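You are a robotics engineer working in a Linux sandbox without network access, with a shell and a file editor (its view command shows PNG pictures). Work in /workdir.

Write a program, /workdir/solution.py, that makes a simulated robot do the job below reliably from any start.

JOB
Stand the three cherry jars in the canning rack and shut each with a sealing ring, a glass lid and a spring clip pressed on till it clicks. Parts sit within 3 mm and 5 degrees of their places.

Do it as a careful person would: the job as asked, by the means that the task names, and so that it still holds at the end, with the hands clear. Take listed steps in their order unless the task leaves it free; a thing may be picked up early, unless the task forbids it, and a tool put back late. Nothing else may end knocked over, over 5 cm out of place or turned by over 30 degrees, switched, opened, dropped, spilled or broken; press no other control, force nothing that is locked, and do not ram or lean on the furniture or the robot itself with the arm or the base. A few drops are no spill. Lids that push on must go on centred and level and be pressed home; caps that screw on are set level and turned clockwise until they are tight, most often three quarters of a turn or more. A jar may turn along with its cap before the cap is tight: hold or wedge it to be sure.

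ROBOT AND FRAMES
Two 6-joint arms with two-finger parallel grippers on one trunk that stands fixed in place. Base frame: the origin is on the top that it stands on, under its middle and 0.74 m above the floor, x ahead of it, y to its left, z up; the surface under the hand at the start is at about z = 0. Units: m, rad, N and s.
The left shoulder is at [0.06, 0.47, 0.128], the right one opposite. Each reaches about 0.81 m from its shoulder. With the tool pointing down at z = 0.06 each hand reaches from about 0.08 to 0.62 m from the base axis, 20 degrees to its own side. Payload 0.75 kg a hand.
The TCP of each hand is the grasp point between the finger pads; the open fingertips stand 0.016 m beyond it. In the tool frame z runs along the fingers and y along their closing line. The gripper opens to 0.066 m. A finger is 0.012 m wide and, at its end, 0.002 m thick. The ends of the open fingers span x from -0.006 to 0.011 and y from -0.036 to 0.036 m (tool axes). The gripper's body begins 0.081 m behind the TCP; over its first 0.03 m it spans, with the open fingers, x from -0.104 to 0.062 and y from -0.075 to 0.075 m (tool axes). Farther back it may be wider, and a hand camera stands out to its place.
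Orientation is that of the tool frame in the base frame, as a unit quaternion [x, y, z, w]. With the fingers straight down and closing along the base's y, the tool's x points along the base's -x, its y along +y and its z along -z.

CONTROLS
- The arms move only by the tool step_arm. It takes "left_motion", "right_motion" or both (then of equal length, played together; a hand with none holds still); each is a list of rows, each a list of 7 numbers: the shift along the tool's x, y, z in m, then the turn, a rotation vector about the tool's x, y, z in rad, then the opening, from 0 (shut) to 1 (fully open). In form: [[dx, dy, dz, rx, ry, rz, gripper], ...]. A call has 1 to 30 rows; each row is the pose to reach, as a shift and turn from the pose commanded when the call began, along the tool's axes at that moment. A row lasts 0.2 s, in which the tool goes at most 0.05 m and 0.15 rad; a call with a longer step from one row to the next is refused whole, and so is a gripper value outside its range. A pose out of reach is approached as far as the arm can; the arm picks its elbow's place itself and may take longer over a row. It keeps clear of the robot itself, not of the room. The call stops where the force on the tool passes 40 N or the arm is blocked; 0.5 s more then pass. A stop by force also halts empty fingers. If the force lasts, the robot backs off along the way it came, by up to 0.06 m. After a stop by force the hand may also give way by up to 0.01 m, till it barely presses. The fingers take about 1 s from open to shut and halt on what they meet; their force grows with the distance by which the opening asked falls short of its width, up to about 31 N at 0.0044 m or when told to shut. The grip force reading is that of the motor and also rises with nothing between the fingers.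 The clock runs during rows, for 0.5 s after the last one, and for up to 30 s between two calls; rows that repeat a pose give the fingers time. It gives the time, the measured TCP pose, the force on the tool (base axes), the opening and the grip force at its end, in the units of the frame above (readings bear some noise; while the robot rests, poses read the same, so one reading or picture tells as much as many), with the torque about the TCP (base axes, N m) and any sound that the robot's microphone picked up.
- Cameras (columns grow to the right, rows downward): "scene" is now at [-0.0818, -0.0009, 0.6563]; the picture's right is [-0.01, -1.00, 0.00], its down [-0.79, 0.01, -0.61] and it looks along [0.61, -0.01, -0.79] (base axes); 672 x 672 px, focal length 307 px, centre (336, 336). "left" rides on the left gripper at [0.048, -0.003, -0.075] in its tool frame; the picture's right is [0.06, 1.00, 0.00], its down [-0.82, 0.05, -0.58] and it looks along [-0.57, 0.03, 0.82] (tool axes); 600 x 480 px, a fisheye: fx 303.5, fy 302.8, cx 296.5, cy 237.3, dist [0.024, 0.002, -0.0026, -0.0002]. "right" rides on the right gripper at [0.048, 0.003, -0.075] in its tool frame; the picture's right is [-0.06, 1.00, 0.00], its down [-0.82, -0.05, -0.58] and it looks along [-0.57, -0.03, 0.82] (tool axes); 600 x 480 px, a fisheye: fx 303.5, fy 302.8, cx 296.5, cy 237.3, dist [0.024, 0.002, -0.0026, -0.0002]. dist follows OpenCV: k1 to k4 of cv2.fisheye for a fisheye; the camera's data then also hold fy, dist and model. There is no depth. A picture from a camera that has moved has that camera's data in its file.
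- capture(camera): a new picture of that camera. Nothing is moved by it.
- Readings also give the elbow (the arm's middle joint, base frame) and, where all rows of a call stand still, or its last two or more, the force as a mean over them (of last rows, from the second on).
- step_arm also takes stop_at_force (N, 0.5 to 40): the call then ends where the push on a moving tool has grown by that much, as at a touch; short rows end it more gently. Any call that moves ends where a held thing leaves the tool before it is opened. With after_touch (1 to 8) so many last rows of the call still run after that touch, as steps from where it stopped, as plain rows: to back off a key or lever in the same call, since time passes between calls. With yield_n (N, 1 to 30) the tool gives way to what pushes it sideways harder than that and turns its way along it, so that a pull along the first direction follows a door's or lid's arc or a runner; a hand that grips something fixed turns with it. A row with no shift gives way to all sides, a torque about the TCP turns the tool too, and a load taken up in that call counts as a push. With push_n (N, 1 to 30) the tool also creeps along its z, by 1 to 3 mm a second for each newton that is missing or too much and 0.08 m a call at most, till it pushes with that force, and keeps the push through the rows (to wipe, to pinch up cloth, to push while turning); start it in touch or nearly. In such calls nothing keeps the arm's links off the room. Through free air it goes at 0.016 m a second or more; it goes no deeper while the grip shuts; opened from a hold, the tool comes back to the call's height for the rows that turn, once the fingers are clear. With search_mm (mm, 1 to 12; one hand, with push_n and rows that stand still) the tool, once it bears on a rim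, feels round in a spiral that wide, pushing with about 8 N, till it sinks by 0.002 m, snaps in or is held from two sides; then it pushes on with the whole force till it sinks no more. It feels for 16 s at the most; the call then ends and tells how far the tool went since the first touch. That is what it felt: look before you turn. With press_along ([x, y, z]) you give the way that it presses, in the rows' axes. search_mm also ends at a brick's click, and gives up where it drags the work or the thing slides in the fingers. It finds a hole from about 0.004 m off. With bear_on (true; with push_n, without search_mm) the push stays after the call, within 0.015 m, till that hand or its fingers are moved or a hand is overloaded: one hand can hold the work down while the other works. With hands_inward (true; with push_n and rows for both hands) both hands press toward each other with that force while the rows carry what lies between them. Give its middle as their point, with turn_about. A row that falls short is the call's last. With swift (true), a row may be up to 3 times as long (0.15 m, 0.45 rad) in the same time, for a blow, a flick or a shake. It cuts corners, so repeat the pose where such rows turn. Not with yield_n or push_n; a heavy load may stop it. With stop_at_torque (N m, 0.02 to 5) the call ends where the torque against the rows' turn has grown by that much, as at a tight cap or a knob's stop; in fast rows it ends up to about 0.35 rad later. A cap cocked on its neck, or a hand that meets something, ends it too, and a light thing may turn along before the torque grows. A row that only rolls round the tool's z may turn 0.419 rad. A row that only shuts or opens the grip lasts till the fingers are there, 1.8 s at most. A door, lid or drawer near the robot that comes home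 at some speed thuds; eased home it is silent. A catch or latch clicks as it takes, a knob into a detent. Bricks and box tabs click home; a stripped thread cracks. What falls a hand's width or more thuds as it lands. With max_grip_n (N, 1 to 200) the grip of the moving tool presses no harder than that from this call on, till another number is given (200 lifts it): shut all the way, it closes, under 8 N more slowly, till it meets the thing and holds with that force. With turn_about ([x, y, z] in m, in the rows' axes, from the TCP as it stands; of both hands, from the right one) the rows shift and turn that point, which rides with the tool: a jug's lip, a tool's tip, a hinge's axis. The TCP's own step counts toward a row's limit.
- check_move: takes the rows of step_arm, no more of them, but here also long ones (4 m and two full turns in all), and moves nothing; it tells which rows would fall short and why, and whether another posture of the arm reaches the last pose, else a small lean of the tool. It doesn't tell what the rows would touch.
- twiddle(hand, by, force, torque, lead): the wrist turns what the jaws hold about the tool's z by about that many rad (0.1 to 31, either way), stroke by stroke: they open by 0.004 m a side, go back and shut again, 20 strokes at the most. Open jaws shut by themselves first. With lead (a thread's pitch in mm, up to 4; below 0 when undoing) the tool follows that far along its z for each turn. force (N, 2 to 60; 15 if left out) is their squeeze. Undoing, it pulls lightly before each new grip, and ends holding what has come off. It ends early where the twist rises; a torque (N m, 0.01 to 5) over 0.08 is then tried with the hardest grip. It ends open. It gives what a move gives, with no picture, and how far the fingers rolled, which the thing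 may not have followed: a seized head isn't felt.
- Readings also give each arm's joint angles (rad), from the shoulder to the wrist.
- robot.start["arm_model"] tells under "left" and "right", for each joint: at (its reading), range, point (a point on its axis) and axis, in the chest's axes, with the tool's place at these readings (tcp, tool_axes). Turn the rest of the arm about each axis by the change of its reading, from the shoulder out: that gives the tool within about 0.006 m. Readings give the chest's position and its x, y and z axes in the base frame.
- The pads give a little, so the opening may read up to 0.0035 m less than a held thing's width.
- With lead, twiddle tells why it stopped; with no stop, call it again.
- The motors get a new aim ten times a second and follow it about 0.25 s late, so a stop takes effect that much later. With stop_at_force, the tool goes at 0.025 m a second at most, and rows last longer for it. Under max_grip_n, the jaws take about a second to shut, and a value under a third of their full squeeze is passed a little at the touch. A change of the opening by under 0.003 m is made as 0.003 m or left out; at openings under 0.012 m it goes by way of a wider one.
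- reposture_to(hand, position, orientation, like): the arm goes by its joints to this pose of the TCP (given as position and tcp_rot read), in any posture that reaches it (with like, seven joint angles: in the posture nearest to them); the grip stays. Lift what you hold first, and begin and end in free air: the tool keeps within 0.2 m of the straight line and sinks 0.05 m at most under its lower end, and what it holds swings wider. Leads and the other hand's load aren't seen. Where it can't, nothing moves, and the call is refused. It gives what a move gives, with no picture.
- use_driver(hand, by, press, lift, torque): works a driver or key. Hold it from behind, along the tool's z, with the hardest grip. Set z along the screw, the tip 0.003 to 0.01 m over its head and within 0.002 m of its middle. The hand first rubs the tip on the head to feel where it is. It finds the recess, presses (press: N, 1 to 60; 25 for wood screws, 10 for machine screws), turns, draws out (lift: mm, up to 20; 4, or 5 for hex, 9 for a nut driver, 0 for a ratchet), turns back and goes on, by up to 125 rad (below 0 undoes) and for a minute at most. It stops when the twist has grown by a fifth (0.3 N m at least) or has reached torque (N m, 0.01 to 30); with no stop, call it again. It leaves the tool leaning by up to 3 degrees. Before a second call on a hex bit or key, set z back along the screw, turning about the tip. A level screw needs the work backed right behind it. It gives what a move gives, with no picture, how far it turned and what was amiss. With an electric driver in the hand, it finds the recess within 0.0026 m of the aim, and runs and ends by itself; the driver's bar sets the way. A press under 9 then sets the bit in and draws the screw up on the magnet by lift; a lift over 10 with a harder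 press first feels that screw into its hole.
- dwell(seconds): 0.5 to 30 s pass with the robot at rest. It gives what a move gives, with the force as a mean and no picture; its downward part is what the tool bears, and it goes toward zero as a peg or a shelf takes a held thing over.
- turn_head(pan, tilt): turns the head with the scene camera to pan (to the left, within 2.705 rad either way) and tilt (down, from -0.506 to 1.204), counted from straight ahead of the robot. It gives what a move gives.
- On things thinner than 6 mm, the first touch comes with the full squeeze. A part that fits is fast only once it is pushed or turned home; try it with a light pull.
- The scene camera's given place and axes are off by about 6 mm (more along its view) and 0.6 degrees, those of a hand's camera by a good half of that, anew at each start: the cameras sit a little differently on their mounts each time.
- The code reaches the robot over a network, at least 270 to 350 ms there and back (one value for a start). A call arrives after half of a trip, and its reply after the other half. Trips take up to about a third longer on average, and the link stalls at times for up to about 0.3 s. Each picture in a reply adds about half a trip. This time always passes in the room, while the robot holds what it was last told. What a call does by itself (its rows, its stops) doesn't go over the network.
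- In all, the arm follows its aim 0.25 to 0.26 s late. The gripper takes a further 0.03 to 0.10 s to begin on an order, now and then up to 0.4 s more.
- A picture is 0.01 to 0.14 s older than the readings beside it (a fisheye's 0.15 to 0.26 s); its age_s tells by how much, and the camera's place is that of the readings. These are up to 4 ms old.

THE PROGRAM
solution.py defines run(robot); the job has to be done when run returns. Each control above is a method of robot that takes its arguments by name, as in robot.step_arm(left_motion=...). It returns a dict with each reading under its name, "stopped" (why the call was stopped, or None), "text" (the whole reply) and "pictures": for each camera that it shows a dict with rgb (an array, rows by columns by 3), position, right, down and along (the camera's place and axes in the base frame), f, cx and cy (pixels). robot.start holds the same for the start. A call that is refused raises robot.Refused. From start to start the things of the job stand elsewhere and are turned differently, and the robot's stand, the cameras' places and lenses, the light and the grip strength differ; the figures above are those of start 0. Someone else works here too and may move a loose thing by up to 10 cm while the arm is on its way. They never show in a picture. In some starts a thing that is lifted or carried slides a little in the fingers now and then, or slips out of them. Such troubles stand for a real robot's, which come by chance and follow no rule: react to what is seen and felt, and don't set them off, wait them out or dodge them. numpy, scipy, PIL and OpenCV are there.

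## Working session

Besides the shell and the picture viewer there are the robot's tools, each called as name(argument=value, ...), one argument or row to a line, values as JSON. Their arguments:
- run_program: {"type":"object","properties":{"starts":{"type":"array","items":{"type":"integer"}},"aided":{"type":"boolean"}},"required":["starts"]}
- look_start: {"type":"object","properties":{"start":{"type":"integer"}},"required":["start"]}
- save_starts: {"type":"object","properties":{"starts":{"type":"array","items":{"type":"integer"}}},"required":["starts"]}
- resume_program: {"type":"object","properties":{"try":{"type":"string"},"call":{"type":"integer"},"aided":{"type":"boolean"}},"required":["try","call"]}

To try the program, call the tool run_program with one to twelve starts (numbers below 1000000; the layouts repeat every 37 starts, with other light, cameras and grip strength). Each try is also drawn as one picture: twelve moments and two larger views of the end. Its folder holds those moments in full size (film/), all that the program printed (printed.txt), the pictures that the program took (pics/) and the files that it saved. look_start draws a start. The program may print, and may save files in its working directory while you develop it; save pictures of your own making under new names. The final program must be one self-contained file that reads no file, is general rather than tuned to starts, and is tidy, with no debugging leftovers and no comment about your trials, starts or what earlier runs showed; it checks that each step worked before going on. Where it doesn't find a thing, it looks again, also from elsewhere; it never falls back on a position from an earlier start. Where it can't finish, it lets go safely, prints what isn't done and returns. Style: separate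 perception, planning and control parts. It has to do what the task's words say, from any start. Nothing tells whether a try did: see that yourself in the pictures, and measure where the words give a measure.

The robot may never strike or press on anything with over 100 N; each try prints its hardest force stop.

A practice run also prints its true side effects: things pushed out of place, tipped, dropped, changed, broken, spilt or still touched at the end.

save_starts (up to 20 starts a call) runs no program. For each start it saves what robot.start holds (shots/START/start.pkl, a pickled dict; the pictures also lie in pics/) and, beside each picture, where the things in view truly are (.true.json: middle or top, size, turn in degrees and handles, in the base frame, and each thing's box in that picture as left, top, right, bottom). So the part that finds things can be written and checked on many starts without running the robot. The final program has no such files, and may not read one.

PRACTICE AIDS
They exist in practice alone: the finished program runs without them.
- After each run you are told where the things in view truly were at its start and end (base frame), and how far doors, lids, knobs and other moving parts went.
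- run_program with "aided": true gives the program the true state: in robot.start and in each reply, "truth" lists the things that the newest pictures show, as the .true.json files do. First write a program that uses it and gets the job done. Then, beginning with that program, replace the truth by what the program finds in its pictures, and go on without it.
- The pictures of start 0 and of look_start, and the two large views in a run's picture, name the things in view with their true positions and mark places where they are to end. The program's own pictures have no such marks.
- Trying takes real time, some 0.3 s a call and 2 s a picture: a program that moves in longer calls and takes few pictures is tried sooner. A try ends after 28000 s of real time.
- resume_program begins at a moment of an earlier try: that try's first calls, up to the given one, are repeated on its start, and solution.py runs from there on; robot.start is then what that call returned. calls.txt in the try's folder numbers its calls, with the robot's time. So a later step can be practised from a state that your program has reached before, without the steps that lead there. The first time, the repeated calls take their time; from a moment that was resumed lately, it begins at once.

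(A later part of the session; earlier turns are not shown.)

```bash
cd /workdir && cat dev/src/40_finding* dev/src/45_fallen*
```

```text
# Things are found by their colours and by the directions of their edges.

def tints(rgb):
    """Red against green, blue against green, and green, all as logarithms."""
    red, green, blue = np.moveaxis(np.log(rgb + 8), -1, 0)
    return red - green, blue - green, green


def ramp(value, none, full):
    return np.clip((value - none) / (full - none), 0, 1)


def colour(red=(-9, 9), blue=(-9, 9), green=(0, 9)):
    """A test of how well colours lie within these ranges of tint."""
    def test(rgb):
        return np.prod([ramp(tint, low - soft, low + soft) * ramp(tint, high + soft, high - soft)
                        for tint, (low, high), soft in zip(tints(rgb), (red, blue, green), (0.04, 0.04, 0.2))], 0)
    return test


def levelled(cosine, sine):
    """A field of doubled angles whose length is near one on clear lines and near zero elsewhere."""
    strength = np.hypot(cosine, sine)
    floor = 8 * np.median(strength[strength > 0]) + 1e-9 if strength.any() else 1.0
    return np.dstack([cosine, sine]) / (cv2.dilate(strength, np.ones((3, 3), np.uint8)) + floor)[..., None]


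def edges(rgb):
    smooth = np.atleast_3d(cv2.GaussianBlur(rgb, (0, 0), 0.8))
    dy, dx = np.gradient(smooth, axis=(0, 1))
    return levelled((dx * dx - dy * dy).sum(2), 2 * (dx * dy).sum(2))


def orange_edges(rgb):
    return edges(rgb[..., 0] - rgb[..., 1])


def bright_lines(rgb):
    dy, dx = np.gradient(cv2.GaussianBlur(np.sqrt(rgb @ np.float32([0.2, 0.1, 0.7])), (0, 0), 0.8))
    (dxy, dxx), dyy = np.gradient(dx), np.gradient(dy, axis=0)
    cosine, sine = (dyy - dxx) / 2, -dxy
    bend = np.hypot(cosine, sine)
    crest = np.maximum(bend - (dxx + dyy) / 2 - 0.3 * np.hypot(dx, dy), 0) ** 2 / (bend + 1e-9)
    return levelled(cosine * crest, sine * crest)


def agreement(field, across):
    """How well a field says that there is a line square to these unit vectors."""
    x, y = across[..., 0], across[..., 1]
    return field[..., 0] * (x * x - y * y) + field[..., 1] * 2 * x * y


def circle(radius, height, facing=0, centre=(0.0, 0.0, 0.0), count=36):
    """Marks on an edge, each a point, a direction and the side from which alone it shows."""
    out = spokes(count)
    return np.stack([centre + radius * out + height * Z, np.cross(Z, out), facing * out], 1)


def polyline(corners, spacing, facing=(0.0, 0.0, 0.0)):
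    marks = []
    for start, end in zip(np.array(corners), np.array(corners[1:])):
        count = max(1, round(norm(end - start) / spacing))
        marks += [(start + (k + 0.5) / count * (end - start), unit(end - start), facing) for k in range(count)]
    return np.array(marks)


def rectangle(half, height, spacing, centre=(0.0, 0.0, 0.0)):
    signs = [(1, 1, 1), (-1, 1, 1), (-1, -1, 1), (1, -1, 1), (1, 1, 1)]
    return polyline(np.multiply(signs, (*half, height)) + centre, spacing)


def rounds(height, *radii):
    return np.concatenate([circle(radius, height, count=18)[:, 0] for radius in radii])


def frames(half, height, *margins):
    return np.concatenate([rectangle(np.add(half, margin), height, 0.02)[:, 0] for margin in margins])


@dataclass
class Look:
    """What a thing looks like, how it usually rests, and how far it may be from resting so."""
    lines: callable
    marks: np.ndarray
    paint: callable = None
    inside: np.ndarray = None
    outside: np.ndarray = None
    rest: np.ndarray = None
    yaws: np.ndarray = (0.0,)
    rise: float = 0.0
    tilt: float = 0.0
    spin: float = 0.15
    painted: float = 1.0  # how much its colour tells
    barrel: np.ndarray = ()  # points on a round wall, which show where it turns away from the eye


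def board_look(half, more_marks, yaws):
    return Look(edges, np.concatenate([rectangle(half, BOARD_TOP, 0.012)] + more_marks),
                colour(red=(0.1, 0.6), blue=(-9, -0.12)),
                frames(half, BOARD_TOP, -0.01, -0.03), frames(half, BOARD_TOP, 0.012, 0.025),
                pose(), rad(np.arange(0, yaws, 5)))


RED = colour(red=(0.42, 9), blue=(-0.24, 9))
ORANGE = colour(red=(0.55, 9), blue=(-9, -0.22))
TAB = [(RING_OUTER, TAB_HALF, 0.002), (TAB_END, TAB_HALF, 0.002),
       (TAB_END, -TAB_HALF, 0.002), (RING_OUTER, -TAB_HALF, 0.002)]
LEAFLET_FACE = np.array([(0, 1, 0), (0, -1, 0), (1, -1, 1), (1, 1, 1), (0, 1, 0)]) * (
    LEAFLET_DEPTH, LEAFLET_HALF, LEAFLET_HEIGHT)
LOOKS = {
    "rack": Look(edges, np.concatenate([circle(RACK_RADIUS, PLATE_TOP, -1, count=60)]
                                       + [circle(0.031, CUP_TOP - PLATE_TOP, 0, cup) for cup in CUPS]),
                 colour(red=(-0.07, 0.13), blue=(-0.14, 0.06), green=(4.0, 9)),
                 rounds(PLATE_TOP, 0.03, 0.09, 0.105), rounds(PLATE_TOP, 0.13, 0.14),
                 pose(), rad(np.arange(0, 120, 5))),
    "ring board": board_look(RING_BOARD, [circle(0.022, PEG_SEAT + 0.002, 0, peg, 12) for peg in PEGS], 360),
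    "clip board": board_look(CLIP_BOARD, [rectangle(BLOCK_HALF, BLOCK_TOP, 0.012, k * BLOCK_PITCH * X)
                                          for k in (-1, 0, 1)], 180),
    "pot": Look(edges, np.r_[circle(POT_RADIUS, POT_HEIGHT, count=72), circle(POT_RADIUS, 0.003, 1, count=72)],
                colour(red=(-9, -0.06), blue=(0.02, 9)), rounds(0.0, 0.06, 0.11), None, pose(), spin=0.0),
    "leaflet": Look(edges, polyline(LEAFLET_FACE, 0.015), colour(red=(-0.04, 0.15), green=(4.6, 9)),
                    polyline(LEAFLET_FACE[:2] + (0.015, 0, 0.02), 0.015)[:, 0],
                    polyline(LEAFLET_FACE[[3, 0, 1, 2]] * (0.6, 1.25, 0) - 0.02 * X, 0.015)[:, 0], pose(), rad(np.arange(-45, 46, 3))),
    "jar": Look(edges, np.r_[circle(0.0203, JAR_HEIGHT), circle(0.0274, 0.0647), circle(0.0278, JAR_FLANGE)],
                RED, np.r_[rounds(0.066, 0.014), rounds(0.04, 0.012), rounds(0.015, 0.012)], rounds(0.066, 0.04), pose()),
    "ring": Look(orange_edges, np.r_[circle(RING_OUTER, 0.0, 1), circle(RING_OUTER, RING_HEIGHT, -1),
                                     circle(RING_INNER, RING_HEIGHT, 1), circle(RING_INNER, 0.001, -1),
                                     polyline(TAB, 0.0015)],
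                 ORANGE, np.r_[rounds(0.002, 0.026), [(0.034, y, 0.002) for y in (-0.002, 0, 0, 0.002)]],
                 rounds(0.002, 0.017), pose(0.012 * Z), rad(np.arange(0, 360, 20)), 0.012, 0.12),
    "lid": Look(edges, np.r_[circle(0.0277, 0.0175), circle(0.022, 0.0185), circle(0.0278, 0.0085, 1)],
                colour(red=(-9, 0.1), green=(3.7, 9)), rounds(0.018, 0.025), None,
                pose(0.004 * Z), (0.0,), 0.006, 0.25),
    "clip": Look(bright_lines, np.concatenate([polyline(CLIP_LINE + side * CLIP_HALF * Y, 0.0025, side * Y)
                                               for side in (-1, 1)]),
                 rest=pose(0.012 * Z, turn(0, np.pi / 2)), yaws=rad(np.arange(0, 360, 10)), rise=0.006, tilt=0.25),
}
# The same parts as they look from any side.
WHOLE_LOOKS = {
    "jar": Look(edges, np.r_[LOOKS["jar"].marks, circle(0.0274, 0.0095, 1), circle(0.027, 0.002, 1)],
                RED, np.r_[rounds(0.055, 0.012), rounds(0.04, 0.012), rounds(0.02, 0.012)], rise=0.003, tilt=0.1,
                barrel=[(0.0272, height) for height in np.arange(0.012, 0.062, 0.0025)]),
    "ring": LOOKS["ring"],
    "lid": Look(edges, np.r_[LOOKS["lid"].marks[:72], circle(0.0278, 0.0095), circle(0.017, 0.0005, count=18)],
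                LOOKS["lid"].paint, LOOKS["lid"].inside, rise=0.003, tilt=0.1, painted=0.3),
    "clip": Look(edges, np.concatenate(
        [polyline(CLIP_LINE + side * CLIP_HALF * Y, 0.0025) for side in (-1, 1)]
        + [polyline([(x, -CLIP_HALF, z), (x, CLIP_HALF, z)], 0.0025)
           for x, z in ((-0.03, 0.0012), (-0.008, 0.014), (0.008, 0.014), (0.03, 0.0012))]), rise=0.003, tilt=0.1),
}


LIES = {"jar": [turn(0, 0), turn(0, np.pi / 2)], "ring": [turn(0, 0)], "lid": [turn(0, 0), turn(0, np.pi)],
        "clip": [turn(0, 0), turn(0, np.pi / 2), turn(0, np.pi)]}


def at_rest(thing):
    """Whether a thing is about the usual way up."""
    usual = thing.frame[2, :3] @ LOOKS[thing.kind].rest[2, :3]
    return (abs(usual) if thing.kind == "clip" else usual) > np.cos(rad(20))


def look_of(thing):
    return LOOKS[thing.kind] if at_rest(thing) else WHOLE_LOOKS[thing.kind]


def middle(thing):
    """The middle of what shows of a thing."""
    return apply(thing.frame, look_of(thing).marks[:, 0].mean(0))


def field_of(view, feature):
    """A feature of a view's picture, which is nil where the view is not clear."""
    if feature not in view.fields:
        view.fields[feature] = (np.atleast_3d(feature(view.rgb)) * view.clear[..., None]).squeeze()
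    return view.fields[feature]


def scan(look, rest, view, plan, count):
    """The places on a plan that most resemble a thing at rest, as (score, frame)."""
    marks = np.c_[apply(rest, look.marks[:, 0]), look.marks[:, 1] @ rest[:3, :3].T]
    marks = marks[(look.marks[:, 2] @ rest[2, :3] > -0.5) & (np.abs(marks[:, 5]) < 0.1)]
    patches = [(apply(rest, points), sign * 0.5 / len(points))
               for points, sign in ((look.inside, 1), (look.outside, -1)) if points is not None]
    points = np.concatenate([marks[:, :3]] + [patch for patch, _ in patches])
    shares = np.concatenate([np.zeros(len(marks))] + [np.full(len(patch), share) for patch, share in patches])
    tiers = ndimage.label(np.bincount(np.rint(points[:, 2] / 0.004).astype(int)))[0][
        np.rint(points[:, 2] / 0.004).astype(int)]
    size = int(np.hypot(*points[:, :2].T).max() / plan.step) + 2
    rows, columns = plan.xy.shape[:2]
    wider = Plan(plan.low - size * plan.step, plan.xy[-1, -1] + (size + 0.5) * plan.step, plan.step)
    scores = np.zeros((len(look.yaws), rows, columns), np.float32)
    for tier in np.unique(tiers):
        chosen = tiers == tier
        pixels = view.project(wider.points(points[chosen, 2].mean()))
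        rgb, clear = sample(view.rgb, pixels), sample(view.clear, pixels)
        layers = np.dstack([look.lines(rgb), look.paint(rgb) if look.paint else clear]).astype(np.float32)
        layers = cv2.GaussianBlur(layers * cv2.erode(clear, None)[..., None], (0, 0), 1.0)
        for score, yaw in zip(scores, look.yaws):
            doubled = 2 * (bearing(marks[:, 3:].T) + yaw + np.pi / 2)
            weights = np.c_[np.pad(1.5 * heading(doubled)[:, :2] / len(marks), ((0, len(points) - len(marks)), (0, 0))), shares]
            cells = np.rint(points @ turn(2, yaw).T / plan.step).astype(int)[chosen] + size
            kernel = np.zeros((2 * size + 1, 2 * size + 1, 3), np.float32)
            np.add.at(kernel, (cells[:, 1], cells[:, 0]), weights[chosen])
            for k in np.flatnonzero(kernel.any((0, 1))):
                score += cv2.filter2D(layers[..., k], -1, kernel[..., k])[size:-size, size:-size]
    found = []
    for x, y, score in plan.peaks(scores.max(0), 0.012, 0.05)[:count]:
        column, row = np.rint((np.array([x, y]) - plan.low) / plan.step).astype(int)
        found.append((score, flat_pose(x, y, 0.0, look.yaws[scores[:, row, column].argmax()]) @ rest))
    return found


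def shown_marks(look, frame, view):
    """Marks that face a view: points, pixels, unit vectors across them, and pixels per metre of shift."""
    marks, eye = look.marks, apply(inv(frame), view.eye)
    for radius, height in look.barrel:
        swing = np.arccos(min(1.0, radius / norm(eye[:2])))
        marks = np.r_[marks, [(radius * heading(bearing(eye) + way) + height * Z, Z, 0 * Z) for way in (-swing, swing)]]
    points = apply(frame, marks[:, 0])
    along, facing = (marks[:, k] @ frame[:3, :3].T for k in (1, 2))
    towards = (facing * (view.eye - points)).sum(1)
    shown = towards >= min(0.0, np.median(towards))
    points, along = points[shown], along[shown]
    pixels = view.project(points + 1e-4 * np.r_[[0 * X], np.eye(3)][:, None])
    flow = (pixels[1:] - pixels[0]) / 1e-4
    across = unit(np.einsum("knp,nk->np", flow, along)[:, ::-1] * (1, -1))
    return points, pixels[0], across, np.einsum("knp,np->nk", flow, across)


def fit(look, seed, views, spread, reach, pivot):
    """Draw a thing's marks onto the lines that the views show within reach of them.

    It may shift along and turn about the axes of pivot, by about the six numbers of spread.
    """
    state, frame = np.zeros(6), seed
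    for width in np.geomspace(reach, 0.0003, 12):
        stiffness, pull = np.eye(6), -state
        for view in views:
            points, pixels, across, gains = shown_marks(look, frame, view)
            sigma = max(0.9, width * np.median(norm(gains, axis=1)))
            offsets = np.linspace(-2.2, 2.2, 2 * int(3 * sigma) + 3) * sigma
            field = sample(field_of(view, look.lines), pixels[:, None] + offsets[:, None] * across[:, None])
            votes = np.maximum(agreement(field, across[:, None]), 0) ** 3 * np.exp(-(offsets / sigma) ** 2 / 2)
            total = votes.sum(1) + 1e-9
            trust = total / (total + 0.15) * 30 / len(look.marks) / sigma ** 2
            slope = np.c_[gains @ pivot[:3, :3], np.cross(points - pivot[:3, 3], gains) @ pivot[:3, :3]] * spread
            stiffness = stiffness + (slope.T * trust) @ slope
            pull = pull + (slope.T * trust) @ (1.3 * votes @ offsets / total)
        state = state + np.linalg.solve(stiffness, pull)
        frame = pivot @ small_pose(state * spread) @ inv(pivot) @ seed
    return frame


def likeness(look, frame, view):
    """How well a view shows a thing at this place, and what share of it the view takes in."""
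    _, pixels, across, _ = shown_marks(look, frame, view)
    seen = sample(view.clear, pixels[None]).sum()
    field = sample(field_of(view, look.lines), pixels[:, None] + np.array([[-0.5], [0.5]]) * across[:, None])
    score = agreement(field, across[:, None]).max(1).sum() / (seen + 5)
    if look.paint:
        inside = view.project(apply(frame, look.inside))[None]
        clear = sample(view.clear, inside)
        score *= ramp((look.paint(sample(view.rgb, inside)) * clear).sum() / (clear.sum() + 0.1), 0.04, 0.3)
    return score, seen / len(pixels)


def rating(look, frame, views):
    scores, shares = np.transpose([likeness(look, frame, view) for view in views])
    return float(scores @ shares / (shares.sum() + 0.05))


def blind_to(view, pixels):
    """A view in which the lines at and beside the marked pixels don't count."""
    view = copy.copy(view)
    view.clear, view.fields = view.clear * (1 - cv2.dilate(pixels.astype(np.uint8), np.ones((5, 5), np.uint8))), {}
    return view


def veiled(ring, views):
    """How much of a ring is dimmed by glass over it."""
    points = apply(ring.frame, 0.0258 * spokes(48) + RING_HEIGHT * Z)
    return 1 - np.median([ORANGE(sample(view.rgb, view.project(points)[None])).mean() for view in views])


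def best_views(views, point, count):
    """The views that show a point best."""
    def price(view):
        patch = view.project(point + 0.02 * spokes(8))[None]
        return norm(view.eye - point) ** 2 / (view.eye[2] - point[2]) / (sample(view.clear, patch).mean() + 1e-3)
    return [view for view in sorted(views, key=price)[:count] if 0 < price(view) < 2.5]


def place(thing, views, shift, tries=1):
    """A thing put where it fits the views best, within about shift of where it is taken to be."""
    look = look_of(thing)
    spread = np.array([shift, shift, look.rise, look.tilt, look.tilt, look.spin])
    return best_fit(thing, look, views, spread, pose(middle(thing)), tries)


def best_fit(thing, look, views, spread, pivot, tries):
    draws = np.random.default_rng(0).normal(size=(tries, 6)) * spread * (np.arange(tries) > 0)[:, None]
    seeds = [pivot @ small_pose(draw) @ inv(pivot) @ thing.frame for draw in draws]
    options = [fit(look, seed, views, spread, 0.002 + spread[0] / 4, pivot) for seed in seeds]
    return max((Thing(thing.kind, frame, rating(look, frame, views)) for frame in options), key=by_score)


def by_score(thing):
    return thing.score


def place_held(thing, views, tool):
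    """A thing between the fingers, which can have slid along them or swung about their closing line."""
    look = LOOKS["clip"] if thing.kind == "clip" and at_rest(thing) else WHOLE_LOOKS[thing.kind]
    return best_fit(thing, look, views, np.array([0.002, 0.0004, 0.002, 0.01, 0.06, 0.02]), tool @ pose(TIP), 9)


def place_under_ring(jar, view):
    """A jar that shows past a ring held over it."""
    return place(jar, [blind_to(view, cv2.dilate(ORANGE(view.rgb).astype(np.float32), None) > 0.5)], 0.001, 3)


def find(kind, views, plans, count):
    """Things of a kind that show in the views, each view being searched over its plan; best first."""
    look, seeds, found = LOOKS[kind], [], []
    rests = [shifted(look.rest, rise * Z) for rise in {-look.rise * 0.7, look.rise * 0.7}]
    hints = sorted((hint for view, plan in zip(views, plans) for rest in rests
                    for hint in scan(look, rest, view, plan, count + 2)), key=lambda hint: -hint[0])
    for _, seed in hints:
        if len(seeds) < 4 * count + 2 and all(norm((seed - other)[:2, 3]) > 0.008 for other in seeds):
            seeds.append(seed)
            good = best_views(views, seed[:3, 3], 3)
            found += [place(Thing(kind, seed), good, plans[0].step * 2, 5 if look.tilt else 2)] if good else []
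    return distinct(found)


def distinct(found):
    """The best of the things found at each place, best first."""
    things = []
    for thing in sorted(found, key=by_score, reverse=True):
        if all(norm(middle(thing) - middle(other)) > 0.03 for other in things):
            things.append(thing)
    return things


# A thing that has fallen can lie anyhow, so its pose is bred from random guesses.

class Ground:
    """The distance to the table and to the known things on it, over a plan."""

    STEP = 0.005

    def __init__(self, shapes, plan):
        self.low = np.r_[plan.low - 0.06, -0.02]
        lines = map(np.arange, self.low, np.r_[plan.xy[-1, -1] + 0.06, 0.2], [self.STEP] * 3)
        points = np.stack(np.meshgrid(*lines, indexing="ij"), -1)
        centre, reach = points.mean((0, 1, 2)), norm(points[-1, -1, -1] - self.low) / 2
        self.distances = points[..., 2]
        for shape in shapes:
            if shape.distance(centre) < reach:
                self.distances = np.minimum(self.distances, shape.distance(points))

    def gaps(self, kind, frames):
        """How far a thing at each of these poses floats (or, below zero, sinks in)."""
        cells = (spread_out(frames, HULLS[kind]) - self.low) / self.STEP
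        return ndimage.map_coordinates(self.distances, np.moveaxis(cells, -1, 0), order=1, mode="nearest").min(-1)

    def doubt(self, kind, frames):
        return 0.15 * ramp(np.abs(self.gaps(kind, frames)), 0.002, 0.014)


def spread_out(frames, points):
    """The same points in each of many frames."""
    return points @ frames[:, :3, :3].transpose(0, 2, 1) + frames[:, None, :3, 3]


def resemblance(look, frames, view, blur):
    """A quick and tolerant measure of how well a view shows a thing at each of many poses."""
    marks = look.marks[np.linspace(0, len(look.marks) - 1, 40).astype(int)]
    sigma = max(1.0, blur * view.focal[0] / np.median(norm(frames[:, :3, 3] - view.eye, axis=1)))
    field = cv2.GaussianBlur(field_of(view, look.lines), (0, 0), sigma) * sigma
    field /= np.maximum(1.0, norm(field, axis=2, keepdims=True))
    pixels, ahead = (view.project(spread_out(frames, marks[:, 0] + step * marks[:, 1])) for step in (0.0, 0.001))
    scores = -agreement(sample(field, pixels), unit(ahead - pixels)).mean(1)
    if look.paint:
        paint = cv2.GaussianBlur(field_of(view, look.paint), (0, 0), sigma / 2)
        scores += look.painted * sample(paint, view.project(spread_out(frames, look.inside))).mean(1)
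    return scores


def random_poses(kind, plan, count, ground, random):
    """Poses in which a thing touches the ground: half of them turned anyhow, half as it tends to lie."""
    lies = np.array(LIES[kind])[random.integers(len(LIES[kind]), size=count // 2)]
    axes = np.r_[turn(2, random.uniform(0, 2 * np.pi, len(lies))) @ lies,
                 Rotation.from_quat(random.normal(size=(len(lies), 4))).as_matrix()]
    places = random.uniform(np.r_[plan.low, 0.0], np.r_[plan.xy[-1, -1], 0.13], (len(axes), 3))
    frames = pose(places - axes @ HULLS[kind].mean(0), axes)
    for _ in range(4):
        frames[:, 2, 3] -= ground.gaps(kind, frames)
    return frames


def fittest(frames, scores, centre, count):
    """The best poses, but only some from each neighbourhood and only two that are alike."""
    order, taken, chosen = np.argsort(-scores)[:40 * count], Counter(), []
    cells = np.rint(spread_out(frames[order], centre[None])[:, 0] / 0.025)
    for k, cell, axis in zip(order, map(tuple, cells), map(tuple, np.rint(2 * frames[order, :3, 2]))):
        if taken[cell] < count / 8 and taken[cell, axis] < 2 + count / 60 and len(chosen) < count:
            taken.update([cell, (cell, axis)])
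            chosen.append(k)
    return frames[chosen]


def find_fallen(kind, views, plan, shapes):
    """Things of a kind that lie anyhow on a plan, among or upon these shapes; best first."""
    look, centre, ground = WHOLE_LOOKS[kind], HULLS[kind].mean(0), Ground(shapes, plan)
    random = np.random.default_rng(len(views))

    def merit(frames, blur):
        return np.concatenate([np.mean([resemblance(look, part, view, blur) for view in views], 0) - ground.doubt(kind, part)
                               for part in np.array_split(frames, len(frames) // 20000 + 1)])

    frames = random_poses(kind, plan, 60000, ground, random)
    frames = fittest(frames, merit(frames, 0.004), centre, 300)
    for blur, count in np.geomspace((0.004, 240), (0.0012, 40), 8):
        steps = random.normal(size=(30, len(frames), 6)) * (1, 1, 1, 45, 45, 45) * blur * random.lognormal(-0.4, 0.8, (30, len(frames), 1))
        steps[0] = 0.0
        steps = steps.reshape(-1, 6)
        moves = pose(centre) @ pose(steps[:, :3], Rotation.from_rotvec(steps[:, 3:]).as_matrix()) @ pose(-centre)
        brood = frames @ moves.reshape(30, -1, 4, 4)
        scores = merit(brood.reshape(-1, 4, 4), blur).reshape(30, -1)
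        frames = fittest(brood[scores.argmax(0), np.arange(len(frames))], scores.max(0), centre, int(count))
    found = []
    for frame in frames:
        thing = best_fit(Thing(kind, frame), look, views, np.array([0.003] * 3 + [0.15] * 3), frame @ pose(centre), 1)
        thing.score -= ground.doubt(kind, thing.frame[None])[0]
        found.append(thing)
    return distinct(found)
```

```bash
cd /workdir && cat dev/src/50_planning* dev/src/55_handling*
```

```text
# =====================================================================================
# Planning
# =====================================================================================

@dataclass
class Box:
    frame: np.ndarray
    half: tuple

    def distance(self, points):
        beyond = np.abs((points - self.frame[:3, 3]) @ self.frame[:3, :3]) - self.half
        return norm(np.maximum(beyond, 0), axis=-1) + np.minimum(beyond.max(-1), 0)


@dataclass
class Drum:
    """A cylinder about the z axis of a frame."""
    frame: np.ndarray
    radius: float
    bottom: float
    top: float

    def distance(self, points):
        local = (points - self.frame[:3, 3]) @ self.frame[:3, :3]
        out = np.hypot(local[..., 0], local[..., 1]) - self.radius
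        up = np.maximum(local[..., 2] - self.top, self.bottom - local[..., 2])
        return np.hypot(np.maximum(out, 0), np.maximum(up, 0)) + np.minimum(np.maximum(out, up), 0)


@dataclass
class Rod:
    start: np.ndarray
    end: np.ndarray
    radius: float

    def distance(self, points):
        along, offset = self.end - self.start, points - self.start
        share = np.clip((offset * along).sum(-1) / (along * along).sum(-1), 0, 1)
        return norm(offset - share[..., None] * along, axis=-1) - self.radius


def box_points(low, high, spacing):
    """Points over the surface of a box."""
    lines = [np.linspace(a, b, int(np.ceil((b - a) / spacing)) + 1) for a, b in zip(low, high)]
    grid = np.stack(np.meshgrid(*lines), -1).reshape(-1, 3)
    return grid[(np.isclose(grid, low) | np.isclose(grid, high)).any(1)]


def drum_points(radius, low, high):
    return np.concatenate([radius * spokes(12) + height * Z
                           for height in np.linspace(low, high, int((high - low) / 0.03) + 2)])


FINGER_TIP = 0.016
TIP = np.array([0.003, 0.0, FINGER_TIP])
FULL_OPENING = 0.066
# Cross-sections of a finger: place along the tool's z, least and greatest x, thickness.
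FINGER_SECTIONS = np.array([[-0.081, -0.02, 0.02, 0.03], [-0.052, -0.028, 0.029, 0.032],
                            [-0.04, -0.023, 0.023, 0.029], [-0.02, -0.014, 0.018, 0.02],
                            [0.0, -0.008, 0.013, 0.0095], [FINGER_TIP, -0.003, 0.009, 0.003]])
HAND_BODY = np.concatenate([box_points((-0.022, -0.078, -0.098), (0.022, 0.078, -0.075), 0.025),
                            box_points((-0.118, -0.024, -0.135), (-0.04, 0.024, -0.096), 0.025),
                            box_points((0.042, -0.012, -0.092), (0.062, 0.012, -0.072), 0.02),
                            drum_points(0.04, -0.19, -0.1)])


def finger_points(width):
    points = []
    for z in (FINGER_TIP, 0.008, 0.0, -0.012, -0.026, -0.04, -0.052, -0.066):
        low, high, thick = (np.interp(z, FINGER_SECTIONS[:, 0], FINGER_SECTIONS[:, k]) for k in (1, 2, 3))
        points += [(x, sign * (width / 2 + y), z)
                   for x in (low, high) for y in (0.0, thick) for sign in (-1, 1)]
    return np.array(points)


def hand_points(width, load=None):
    """Points over the hand and its load, and the room that each is to be given."""
    points = np.concatenate([HAND_BODY, finger_points(width)])
    room = np.interp(points[:, 2], (-0.07, FINGER_TIP), (0.007, 0.0))
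    if load is None:
        return points, room
    return np.r_[points, load], np.r_[room, np.zeros(len(load))]


def robot_fixtures(shoulders):
    """The head's pole and the feet of the arms."""
    shapes = [Drum(pose(), 0.055, 0.0, 0.12), Rod(0.1 * Z, np.array([-0.09, 0.0, 0.6]), 0.03)]
    for shoulder in shoulders:
        foot = pose(shoulder * (1, 1, 0))
        shapes += [Drum(foot, 0.105, 0.0, 0.02), Drum(foot, 0.07, 0.0, 0.16),
                   Box(foot @ pose((-0.12, 0.0, 0.04)), (0.09, 0.06, 0.04))]
    return shapes


def arm_shapes(model, q):
    """An arm as an obstacle for the other."""
    (elbow, wrist, _), tool = model.nominal.chain(q), model.tool(q)
    return [Rod(model.nominal.shoulder, elbow, 0.07), Rod(elbow, wrist, 0.06),
            Rod(wrist, tool[:3, 3], 0.05), Box(tool @ pose((-0.02, 0, -0.08)), (0.1, 0.09, 0.065))]


class Planner:
    """Collision checks and paths for one arm with its fingers and load as they are."""

    JOINT_MARGINS = np.array([0.12, 0.12, 0.12, 0.12, 0.12, 0.06])
    LEAST_ELBOW, LEAST_WRIST = 0.5, 0.25
    MOST_FOREARM_ROLL = 1.75
    MARGIN, LOADED_MARGIN = 0.025, 0.017
    LINK_RADIUS = 0.045
    GUARD_RADIUS = 0.122  # the robot itself keeps its hands this far from their feet
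    STEPS = np.array([0.03, 0.03, 0.04, 0.08, 0.08, 0.12])
    GRID = np.array([0.025, 0.025, 0.0125])

    def __init__(self, model, obstacles, width=FULL_OPENING, load=None):
        self.model, self.obstacles = model, obstacles
        self.upright, self.most_tilt = Z, np.pi
        self.points, self.room = hand_points(width, load)
        self.bare = len(self.points) - (0 if load is None else len(load))
        foot = model.nominal.shoulder * (1, 1, 0)
        self.guard = Rod(foot, foot + 0.04 * Z, self.GUARD_RADIUS)
        self.low = model.nominal.low + self.JOINT_MARGINS
        self.high = model.nominal.high - self.JOINT_MARGINS
        self.low[[2, 3, 4]] = self.LEAST_ELBOW, -self.MOST_FOREARM_ROLL, self.LEAST_WRIST
        self.high[3] = self.MOST_FOREARM_ROLL

    def allowed(self, q, slack=0.0):
        return np.all((q >= self.low - slack) & (q <= self.high + slack), -1)

    def clearance(self, path):
        """The least gap to anything, for each set of joint angles."""
        path = np.atleast_2d(path)
        elbow, wrist, read = self.model.nominal.chain(path)
        tools = self.model.tool(path)
        hand, as_read = (self.points @ frames[:, :3, :3].transpose(0, 2, 1) + frames[:, None, :3, 3]
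                         for frames in (tools, read))
        shares = np.linspace(0, 1.05, 8)[:, None]
        forearm = elbow[:, None] + shares * (wrist - elbow)[:, None]
        upper_arm = Rod(self.model.nominal.shoulder, elbow[:, None], self.LINK_RADIUS)
        gaps = (np.minimum(hand[..., 2] + 0.002, upper_arm.distance(hand)) - self.room).min(1)
        gaps = np.minimum(gaps, self.guard.distance(as_read[:, :self.bare]).min(1))
        probes = np.concatenate([forearm, (tools[:, :3, 3] - 0.06 * tools[:, :3, 2])[:, None]], 1)
        for shape in self.obstacles:
            distances = shape.distance(probes)
            gaps = np.minimum(gaps, distances[:, :-1].min(1) - self.LINK_RADIUS)
            near = distances[:, -1] < gaps + 0.16
            if near.any():
                gaps[near] = np.minimum(gaps[near], (shape.distance(hand[near]) - self.room).min(1))
        return gaps

    def _levelled(self, path):
        """The same places of the wrist with the hand turned so that its load tilts no more than it may."""
        if self.most_tilt >= np.pi:
            return path
        tools = self.model.tool(path)
        up = tools[:, :3, :3] @ self.upright
        excess = np.maximum(np.arccos(np.clip(up[:, 2:], -1, 1)) - self.most_tilt, 0)
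        axes = Rotation.from_rotvec(np.nan_to_num(unit(np.cross(up, Z)) * excess)).as_matrix() @ tools[:, :3, :3]
        return self.model.joints(
            pose(tools[:, :3, 3] + Kinematics.HAND * (axes[:, :, 2] - tools[:, :3, 2]), axes))

    def _between(self, first, second):
        count = int(np.nan_to_num(np.abs(second - first) / self.STEPS).max()) + 2
        return self._levelled(np.linspace(first, second, count))

    def _free(self, first, second, room):
        path = self._between(first, second)
        return (self.allowed(path[1:-1], self.JOINT_MARGINS).all() and np.abs(np.diff(path, axis=0)).max() < 0.3
                and (self.clearance(path) > room(path)).all())

    def route(self, start, goal):
        """Joint angles along a free path, which keeps less than the margin only near its ends."""
        tools, gaps = self.model.tool(np.array([start, goal])), self.clearance([start, goal])
        self.low, self.high = np.minimum(self.low, start), np.maximum(self.high, start)
        self.upright, loaded = tools[0, 2, :3], self.bare < len(self.points)
        margin = self.LOADED_MARGIN if loaded else self.MARGIN
        for growth, tilt in ((0.3, 0.02), (0.1, 0.15), (0.0, 0.35)):
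            def room(path):
                away = norm(self.model.tool(path)[:, None, :3, 3] - tools[:, :3, 3], axis=2)
                return np.minimum(margin, (gaps - 0.002 + growth * np.maximum(away - 0.03, 0)).min(1))

            self.most_tilt = angle_between(self.upright, tools[1, 2, :3]) + tilt if loaded else np.pi
            far = norm(tools[1, :3, 3] - tools[0, :3, 3]) > 0.07
            for corners in itertools.chain(self._low_way(start, goal) if loaded and far else [],
                                           self._ways(start, goal, room)):
                if all(self._free(a, b, room) for a, b in zip(corners, corners[1:])):
                    self._straighten(corners, room)
                    return np.concatenate([[start]] + [self._between(a, b)[1:] for a, b in zip(corners, corners[1:])])
        raise Trouble("there is no free way for the arm")

    def _low_way(self, start, goal):
        """Corners of the path on which a fall would do the load least harm: low, and over bare table."""
        centre = self.points[self.bare:].mean(0)
        tools = self.model.tool(self._levelled(np.linspace(start, goal, 30)))
        ends = np.array([apply(tool, centre) for tool in self.model.tool(np.array([start, goal]))])
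        lines = map(np.arange, ends.min(0) - (0.125, 0.125, 0.0125), ends.max(0) + (0.13, 0.13, 0.09), self.GRID)
        places = np.r_[ends, np.stack(np.meshgrid(*lines), -1).reshape(-1, 3)]
        away = norm(places[:, None] - ends, axis=2)
        axes = tools[np.rint(29 * away[:, 0] / away.sum(1)).astype(int), :3, :3]
        q = np.r_[[start, goal], self.model.joints(pose(places - axes @ centre, axes))[2:]]
        usable = self.allowed(q, 0.05) | (np.arange(len(q)) < 2)
        places, q = places[usable], q[usable]
        clutter = sum(ramp(shape.distance(places * (1, 1, 0) + 0.01 * Z), 0.04, 0.0) for shape in self.obstacles)
        price = 1 + places[:, 2] / 0.04 + 2 * clutter + (np.maximum(self.MARGIN - self.clearance(q), 0) / 0.0015) ** 2
        a, b = cKDTree(places / self.GRID).query_pairs(1.8, output_type="ndarray").T
        lengths = norm(places[a] - places[b], axis=1) + 0.02 * np.abs(q[a] - q[b]).sum(1)
        graph = coo_matrix(((price[a] + price[b]) * lengths + 1e-9, (a, b)), shape=(len(q), len(q)))
        onward, way = csgraph.dijkstra(graph, directed=False, indices=1, return_predecessors=True)[1], [0]
        while onward[way[-1]] >= 0:
            way.append(onward[way[-1]])
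        return [list(q[way])] if way[-1] == 1 else []

    def _ways(self, start, goal, room):
        """Corners of paths to try: straight, over the top, then by way of random postures."""
        yield [start, goal]
        for lift in (0.07, 0.14, 0.22, 0.32, 0.45):
            yield [start, *self._levelled(np.array([start, goal]) + (0, -lift, 0, 0, lift / 2, 0)), goal]
        random, reached = np.random.default_rng(0), ([], [])
        for attempt in range(300):
            end, spread = (start, goal)[attempt % 2], min(1.0, 0.1 + attempt / 100)
            stray = random.normal(size=6) * (0.5, 0.4, 0.4, 0.4, 0.4, 0.6) - (0, 0.5, 0.1, 0, -0.3, 0)
            via = end + random.uniform() ** 2 * (start + goal - 2 * end) + spread * stray
            via = self._levelled(np.clip(via, self.low, self.high)[None])[0]
            if not self.allowed(via) or self.clearance(via) <= room(via[None]):
                continue
            ahead, behind = (next((way for way in [[first]] + ways[-4:] if self._free(way[-1], via, room)), None)
                             for first, ways in zip((start, goal), reached))
            if ahead and behind:
                yield ahead + [via] + behind[::-1]
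            for way, ways in zip((ahead, behind), reached):
                ways += [way + [via]] if way else []

    def _straighten(self, corners, room):
        for _, k in itertools.product(range(3), range(1, len(corners) - 1)):
            corner = self._levelled((corners[k - 1] + 6 * corners[k] + corners[k + 1])[None] / 8)[0]
            if self._free(corners[k - 1], corner, room) and self._free(corner, corners[k + 1], room):
                corners[k] = corner

    def best(self, tools, near, margin, costs=0.0):
        """Joint angles for the cheapest of some tool poses that is in reach and clear, or None."""
        q = self.model.joints(np.array(tools))
        prices = np.where(self.allowed(q), travel(near, q) + strain(q) + costs, np.inf)
        return next((q[k] for k in np.argsort(prices)[:np.isfinite(prices).sum()]
                     if self.clearance(q[k])[0] > margin), None)

    def landing(self, tools, rise, costs=0.0):
        """Of tool poses that are entered from rise away, the cheapest: (cost, index)."""
        leans = np.arccos(np.clip(-tools[:, 2, 2], -1, 1))
        prices = np.where(leans < 1.35, 0.3 * leans ** 2 + costs, np.inf)
        index = np.flatnonzero(np.isfinite(prices))
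        index = index[(tools[index, 2, :3] @ self.points.T - self.room).min(1) + tools[index, 2, 3] > -0.002]
        best = (np.inf, None)
        if len(index) == 0:
            return best
        q, above = self.model.joints(tools[index]), self.model.joints((pose(rise) @ tools)[index])
        fits = self.allowed(q) & self.allowed(above) & (np.abs(above - q).max(1) < 0.7)
        prices = np.where(fits, prices[index] + strain(q), np.inf)
        for k in np.argsort(prices):
            if prices[k] >= best[0]:
                break
            gap = self.clearance(np.linspace(q[k], above[k], 4)).min()
            if gap > 0.0:
                best = min(best, (prices[k] + 60 * max(0.0, 0.005 - gap), index[k]))
        return best


def strain(q):
    """A price for postures that are stretched, twisted or near the straight wrist."""
    return (0.6 * np.maximum(0, 1.1 - q[..., 2]) + 0.05 * q[..., 3] ** 2
            + 0.5 * np.maximum(0, 0.6 - q[..., 4]) + 0.2 * np.maximum(0, np.abs(q[..., 5]) - 2.4))


def travel(first, second):
    """A rough price of moving between two sets of joint angles."""
    return np.abs(second - first) @ (0.3, 0.3, 0.2, 0.15, 0.1, 0.1)


SIGHT = unit(np.array([-0.25, 0.0, 1.0]))


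def viewing_pose(model, target, distance, azimuth, slant, roll):
    """A tool pose that shows target clear of the fingers, seen slanted towards azimuth."""
    level = turn(1, -np.arctan2(SIGHT[0], SIGHT[2]))
    axes = tool_axes(azimuth, slant) @ turn(2, roll) @ level
    return pose(target - axes @ (model.mount[:3, 3] + distance * SIGHT), axes)


def plan_view(planner, q, target, distance, seen_from=(), slant=0.35, along=0 * X):
    """Joint angles for a clear look at target: about that slanted, along a line, and unlike earlier looks."""
    options = []
    for tilt, azimuth in itertools.product((0.1, 0.35, 0.6, 0.85, 1.05), np.arange(12) * np.pi / 6):
< truncated lines 293-352 >
... if name == "clip board":
        return [Box(frame, (*CLIP_BOARD, BOARD_TOP))] + [
            Box(frame @ pose(k * BLOCK_PITCH * X), (*BLOCK_HALF, BLOCK_TOP)) for k in (-1, 0, 1)]
    if name == "pot":
        return [Drum(frame, POT_RADIUS, 0.0, POT_HEIGHT), Box(frame @ pose(0.135 * Z), (0.05, POT_HANDLES, 0.025))]
    slope, length = np.arctan2(LEAFLET_HEIGHT, LEAFLET_DEPTH), np.hypot(LEAFLET_HEIGHT, LEAFLET_DEPTH)
    return [Box(frame @ pose(rotation=turn(1, -slope)) @ pose((length / 2, 0.0, -0.05)), (length / 2, LEAFLET_HALF, 0.055))]


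class World:
    """What is known of the table: furniture, loose things, and the parts that stand in the rack."""

    def __init__(self):
        self.furniture = {}
        self.loose = []
        self.stacks = [{} for _ in CUPS]

    @property
    def rack(self):
        return self.furniture["rack"]

    def part(self, kind, cup):
        return Thing(kind, self.rack @ self.stacks[cup][kind])

    def seat(self, kind, cup):
        """Where a part belongs: over the foot of the jar that stands in that cup."""
        foot = CUPS[cup].copy()
        if kind != "jar":
            foot[:2] = apply(self.stacks[cup]["jar"], JAR_FLANGE * Z)[:2]
        return self.rack @ pose(foot + SEATS[kind] * Z)

    def on_rack(self, point):
        return norm((point - self.rack[:3, 3])[:2]) < RACK_RADIUS + 0.03

    def ring_under(self, thing):
        """The seated ring that a lid lies on, or None."""
        rings = [self.part("ring", cup) for cup, stack in enumerate(self.stacks) if "ring" in stack]
        return next((ring for ring in rings if thing.kind == "lid" and norm(thing.position - ring.position) < 0.015), None)

    def shapes(self, without=None):
        things = self.loose + [self.part(kind, cup) for cup, stack in enumerate(self.stacks) for kind in stack]
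        return ([shape for item in self.furniture.items() for shape in furniture_shapes(*item)]
                + [shape for thing in things if thing is not without for shape in thing_shapes(thing)])


@dataclass(eq=False)
class Grasp:
    """A way to hold a thing, given in the thing's frame.

    The open hand is centred at entry from its place; opening is set before, width is read while holding.
    """
    tool: np.ndarray
    entry: np.ndarray
    opening: float
    width: float
    force: float
    cost: float = 0.0
    seats: bool = False  # whether the thing can be put on its seat this way


LEANS = rad([0, 12, -12, 22, -22, 31, -31, 39, -39, 46])
# The surroundings of a round thing that stands on its edge, with its x upwards and its axis along -y.
ON_EDGE = pose(rotation=np.array([-Y, -Z, X]).T)


def head_on(tool, depth, *fingers):
    """A grasp for a thing that has fallen, which is entered along the fingers."""
    return Grasp(tool, -depth * tool[:3, 2], *fingers, cost=0.6)


def jar_grasps():
    """Across its body."""
    fingers = FULL_OPENING, 0.054, 200
    return ([Grasp(pinch_pose(0.055 * Z, 0.0, lean), 0.035 * Z, *fingers, seats=True) for lean in LEANS]
            + [head_on(pinch_pose(0.048 * Z, 0.0, lean) @ pose(0.006 * Z), 0.054, *fingers)
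               for lean in rad([42, -42, 50, -50, 70, -70, 90, -90, 115, -115])])


def lid_grasps():
    """Across its rim, from above or, if it has fallen, from any side; or by its faces if it stands on edge."""
    fingers = FULL_OPENING, 0.0547, 18
    return ([Grasp(pinch_pose(0.011 * Z, 0.0, lean), 0.014 * Z, *fingers, seats=True) for lean in LEANS]
            + [head_on(pinch_pose(0.014 * Z, 0.0, lean) @ pose(0.003 * Z), 0.034, *fingers)
               for lean in rad(np.outer((1, -1), (40, 65, 90, 115, 124, 132, 140, 160, 180)).ravel())]
            + [head_on(ON_EDGE @ pinch_pose((0.0, -0.0135, 0.019), roll, 0.0), 0.016, 0.036, 0.011, 18)
               for roll in (0.0, np.pi)])


def tab_grasp(lean, depth):
    """By a ring's tab, the fingers' lowest corner that deep under the ring and their edge clear of it."""
    if lean >= 0:
        corner = RING_OUTER + (RING_HEIGHT + depth) * np.tan(lean + rad(14))
        tip = (corner + 0.006 * np.cos(lean), 0.0, 0.006 * np.sin(lean) - depth)
    else:
        tip = (RING_OUTER + 0.001 + 0.006 * np.cos(lean), 0.0, -depth)
    return Grasp(pinch_pose(tip, 0.0, lean), 0.011 * Z, 0.022, 0.0092, 18, 0.3 * abs(lean) + 0.5 * (depth < 0), True)


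def ring_grasps():
    """By its tab; to shift it, also by its wall, or by its faces if it stands on edge."""
    grasps = [tab_grasp(lean, 0.0015) for lean in LEANS] + [tab_grasp(lean, -0.0005) for lean in LEANS if lean >= 0]
    for spin, roll in itertools.product(about_z(8)[1:], (0.0, np.pi)):
        wall = spin @ pinch_pose((0.0258, 0.0, 0.0003), roll + np.pi / 2, 0.0)
        faces = spin @ ON_EDGE @ pinch_pose((0.0, -0.0015, 0.02), roll, 0.0)
        grasps += [head_on(wall, 0.011, 0.016, 0.005, 18), head_on(faces, 0.014, 0.016, 0.003, 18)]
    return grasps


def clip_grasps():
    """Across its width when it stands; by its hump to stand it up; by a leg to shift it."""
    across = 0.03, 0.0135, 18
    grasps = [Grasp(pinch_pose((0.0, 0.0, 0.004 + 0.004 * abs(lean)), 0.0, lean), 0.016 * Z, *across, 0.3 * abs(lean), True)
              for lean in LEANS[:7]]
    for roll, lean, cost in ((1, 45, 0.0), (1, 50, 0.05), (1, 41, 0.05), (1, 58, 0.3), (-1, 50, 0.1), (-1, 57, 0.3)):
        tool = pinch_pose((0.0, -0.001, 0.009), roll * rad(90), -roll * rad(lean))
        grasps.append(Grasp(tool, 0.016 * Y, 0.036, 0.022, 10, cost))
    lying = pose(rotation=turn(0, -np.pi / 2))
    for x, roll in itertools.product((-0.0294, 0.0294), (1, -1)):
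        for lean, along, skew in [(0, 0.011, 0), (17, 0.011, 0), (-15, 0.0135, 0), (30, 0.01, 0), (40, 0.009, 0),
                                  (17, 0.011, 14), (17, 0.011, -14), (-20, 0.018, 14), (-20, 0.018, -14)]:
            tool = lying @ pinch_pose((x, along, -0.002), roll * rad(90) + rad(skew), -roll * rad(lean))
            wide = lean > 20 or skew != 0
            grasps.append(Grasp(tool, 0.016 * Y, 0.017 if wide else 0.013, 0.0045 if wide else 0.003, 200,
                                rad(0.4 * abs(lean) + 3 * abs(skew))))
        for lean in (52, 70, 90):
            grasps.append(head_on(lying @ pinch_pose((x, 0.012, 0.0), roll * rad(90), -roll * rad(lean)), 0.02, 0.018, 0.0045, 200))
        for lean in (60, 90, 120, 150, 180):
            tool = pinch_pose((x, 0.0, -0.013), np.pi * (roll < 0), -roll * np.sign(x) * rad(lean))
            grasps.append(head_on(tool @ pose(0.004 * Z), 0.024, *across))
    return grasps


@dataclass
class Rest:
    """How a thing can lie on the table: the turns worth trying, and the tilts from which it falls into it."""
    frame: np.ndarray
    yaws: np.ndarray
    tilts: tuple = ()


GRASPS = {"jar": jar_grasps(), "ring": ring_grasps(), "lid": lid_grasps(), "clip": clip_grasps()}
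# From the first of its rests a thing can be taken to its seat, and from the second to the first.
RESTS = {"jar": [Rest(pose(), about_z(1), (8,)),
                 Rest(pose((-JAR_HEIGHT / 2, 0.0, JAR_RADIUS), turn(1, np.pi / 2)), about_z(12))],
         "ring": [Rest(pose(), about_z(12), (20, 35, 50))],
         "lid": [Rest(pose(), about_z(1), (20, 40, 55, 65, 72, 78)),
                 Rest(pose(LID_HEIGHT * Z, turn(0, np.pi)), about_z(1))],
         "clip": [Rest(pose(CLIP_STAND * Z), about_z(16)[:8]),
                  Rest(pose((0.0, -0.006, CLIP_HALF), turn(0, np.pi / 2)), about_z(18), (20, 35, 50))]}
# How far above its place a thing is clear of it.
HEADROOM = {"jar": 0.035, "ring": 0.025, "lid": 0.025, "clip": 0.036}
APPROACH = 0.014  # how far above its entry the hand arrives
STAGING_COST = 0.7


@dataclass
class Move:
    """Picking a thing up and putting it down with one arm."""
    cost: float = np.inf
    side: str = None
    grasp: Grasp = None
    source: np.ndarray = None
    goal: np.ndarray = None
    final: bool = False


class Handling:
    """Chooses arm and grasp, and a spot to set a thing down on where one move will not do."""

    def __init__(self, models, obstacles, kind):
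        self.models, self.obstacles, self.kind = models, obstacles, kind
        self.planners = {(side, opening): Planner(model, obstacles, opening) for side, model in models.items()
                         for opening in {grasp.opening for grasp in GRASPS[kind]}}
        self.ways = list(itertools.product(models, GRASPS[kind]))
        self.spins = about_z(SYMMETRY[kind])

    def picks(self, thing, ways=None):
        """For each way (side, grasp) of picking a thing up: its cost, and the thing's pose as the grasp takes it."""
        frames, found = thing.frame @ self.spins, {}
        for side, grasp in self.ways if ways is None else ways:
            tools, entries = frames @ grasp.tool, frames[:, :3, :3] @ grasp.entry
            costs = np.where(unit(entries)[:, 2] > 0.5, 0.3 * (1 - unit(entries)[:, 2]), np.inf)
            for axes in thing.failed:
                costs += np.maximum(0, 0.6 - norm(to_rotvec(axes.T @ tools[:, :3, :3]), axis=1))
            cost, k = self.planners[side, grasp.opening].landing(tools, entries + APPROACH * Z, costs)
            if k is not None:
                found[side, grasp] = (cost + grasp.cost / 2, frames[k])
        return found

    def landings(self, ways, frames, costs=0.0):
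        """For each way that can bring the thing down at one of these poses: the least cost, and that pose."""
        found = {}
        for side, grasp in ways:
            cost, k = self.planners[side, grasp.opening].landing(frames @ grasp.tool, HEADROOM[self.kind] * Z, costs)
            if k is not None:
                found[side, grasp] = (cost + grasp.cost / 2, frames[k])
        return found

    def seatings(self, goals, costs=0.0):
        return self.landings([way for way in self.ways if way[1].seats], goals, costs)

    def spots(self, count):
        """Free places on the table, roomy ones and those between the arms first."""
        points = Plan((0.1, -0.36), (0.47, 0.45), 0.02).points(0.0).reshape(-1, 3)
        room = np.min([shape.distance(points) for shape in self.obstacles], 0)
        merit = np.minimum(room, 0.09) - 0.12 * np.abs(points[:, 1])
        chosen = []
        for point in points[np.argsort(-merit)][room[np.argsort(-merit)] > 0.046]:
            if len(chosen) < count and all(norm(point - other) > 0.055 for other in chosen):
                chosen.append(point)
        return chosen

    def stages(self, rest):
        """Poses in which the thing can be set down on the way."""
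        spots = self.spots(14 if self.kind == "clip" else 6)
        return np.array([pose(spot) @ yaw @ rest.frame for spot in spots for yaw in rest.yaws]).reshape(-1, 4, 4)

    def releases(self, stages, costs, tilts):
        """Poses for letting go so that the thing comes to lie at a stage, with their costs."""
        frames, extras = [stages], [costs]
        for k, tilt in itertools.product(np.argsort(costs)[:6], rad(tilts)):
            tipped = np.array([pose(rotation=from_rotvec(tilt * way) @ stages[k, :3, :3]) for way in spokes(12)])
            tipped[:, :3, 3] = stages[k, :3, 3]
            tipped[:, 2, 3] = -(tipped[:, 2, :3] @ HULLS[self.kind].T).min(1)
            frames.append(tipped)
            extras.append(np.full(len(tipped), costs[k] + 1 + 2 * tilt))
        frames = np.concatenate(frames)[:, None] @ self.spins
        return frames.reshape(-1, 4, 4), np.repeat(np.concatenate(extras), len(self.spins))

    def plan(self, thing, seatings):
        """The first move of the cheapest way of bringing a thing to its seat."""
        picks, landings = self.picks(thing), seatings
        best = cheapest(picks, seatings)
        best.final = True
        for rest in RESTS[self.kind]:
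            if least(picks) + STAGING_COST + least(landings) >= best.cost:
                break
            stages = self.stages(rest)
            costs = np.array([cheapest(self.picks(Thing(self.kind, stage), landings), landings).cost for stage in stages])
            costs += STAGING_COST + norm(stages[:, :2, 3] - thing.position[:2], axis=1)
            ways = picks if rest is RESTS[self.kind][-1] else self.ways
            landings = self.landings(ways, *self.releases(stages, costs, () if at_rest(thing) else rest.tilts))
            best = min(best, cheapest(picks, landings), key=lambda move: move.cost)
        return best


def least(options):
    return min((cost for cost, _ in options.values()), default=np.inf)


def cheapest(picks, landings):
    moves = [Move(picks[way][0] + landings[way][0], *way, picks[way][1], landings[way][1])
             for way in picks if way in landings]
    return min(moves, key=lambda move: move.cost, default=Move())


def tab_clash(tab, span):
    """A price for the angle between a ring's tab and a clip's span, which keeps the legs off the tab."""
    apart = np.abs(wrap(tab - span, np.pi))
    return np.where(apart < rad(40), np.inf, 0.1 * (np.pi / 2 - apart))


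def plan_seatings(models, world, fixtures, kind, cup, without=None):
    """How the arms can bring a part of this kind down on its seat."""
    goals, costs = world.seat(kind, cup) @ about_z(24), 0.0
    yaws = bearing(goals[:, :3, 0].T)
    if kind == "clip":
        costs = tab_clash(bearing(world.part("ring", cup).frame[:, 0]), yaws)
    if kind == "ring":
        lids = [Drum(world.seat("lid", k), LID_RADIUS, 0.0, LID_HEIGHT) for k, stack in enumerate(world.stacks) if stack]
        later = Handling(models, world.shapes(without) + fixtures + lids, "clip")
        ways = [way for way in later.ways if way[1].seats]
        clips = [min((cost + 0.3 * (side == "right") for (side, _), (cost, _) in later.landings(ways, goal[None]).items()),
                     default=9.0) for goal in world.seat("clip", cup) @ about_z(24)]
        costs = np.min(tab_clash(yaws[:, None], yaws) + clips, 1) - min(clips)
    return Handling(models, world.shapes(without) + fixtures, kind).seatings(goals, costs)


def centred(hold, grasp):
    """A thing's pose in the tool frame once the closing fingers have drawn it to their middle."""
    nominal = inv(grasp.tool)
    return shifted(nominal, (apply(hold, apply(grasp.tool, TIP)) - TIP) * (1, 0, 1))


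def plan_press(models, obstacles, part):
    """The arm and its tool pose for pressing on the middle of a lid or a clip with shut fingers."""
    top = apply(part.frame, (LID_HEIGHT if part.kind == "lid" else CLIP_HUMP) * Z)
    tools = np.array([pinch_pose(top + 0.006 * np.sin(abs(lean)) * Z + 0.005 * np.sign(lean) * heading(azimuth), azimuth, lean)
                      for lean in rad([0, 12, -12, 22, -22, 31, -31]) for azimuth in np.arange(24) * np.pi / 12])
    options = [(*Planner(model, obstacles, 0.0).landing(pose(0.006 * Z) @ tools, 0.03 * Z), side) for side, model in models.items()]
    _, k, side = min(options, key=lambda option: option[0])
    if k is None:
        raise Trouble(f"no hand can press on the {part.kind}")
    return side, tools[k]
```

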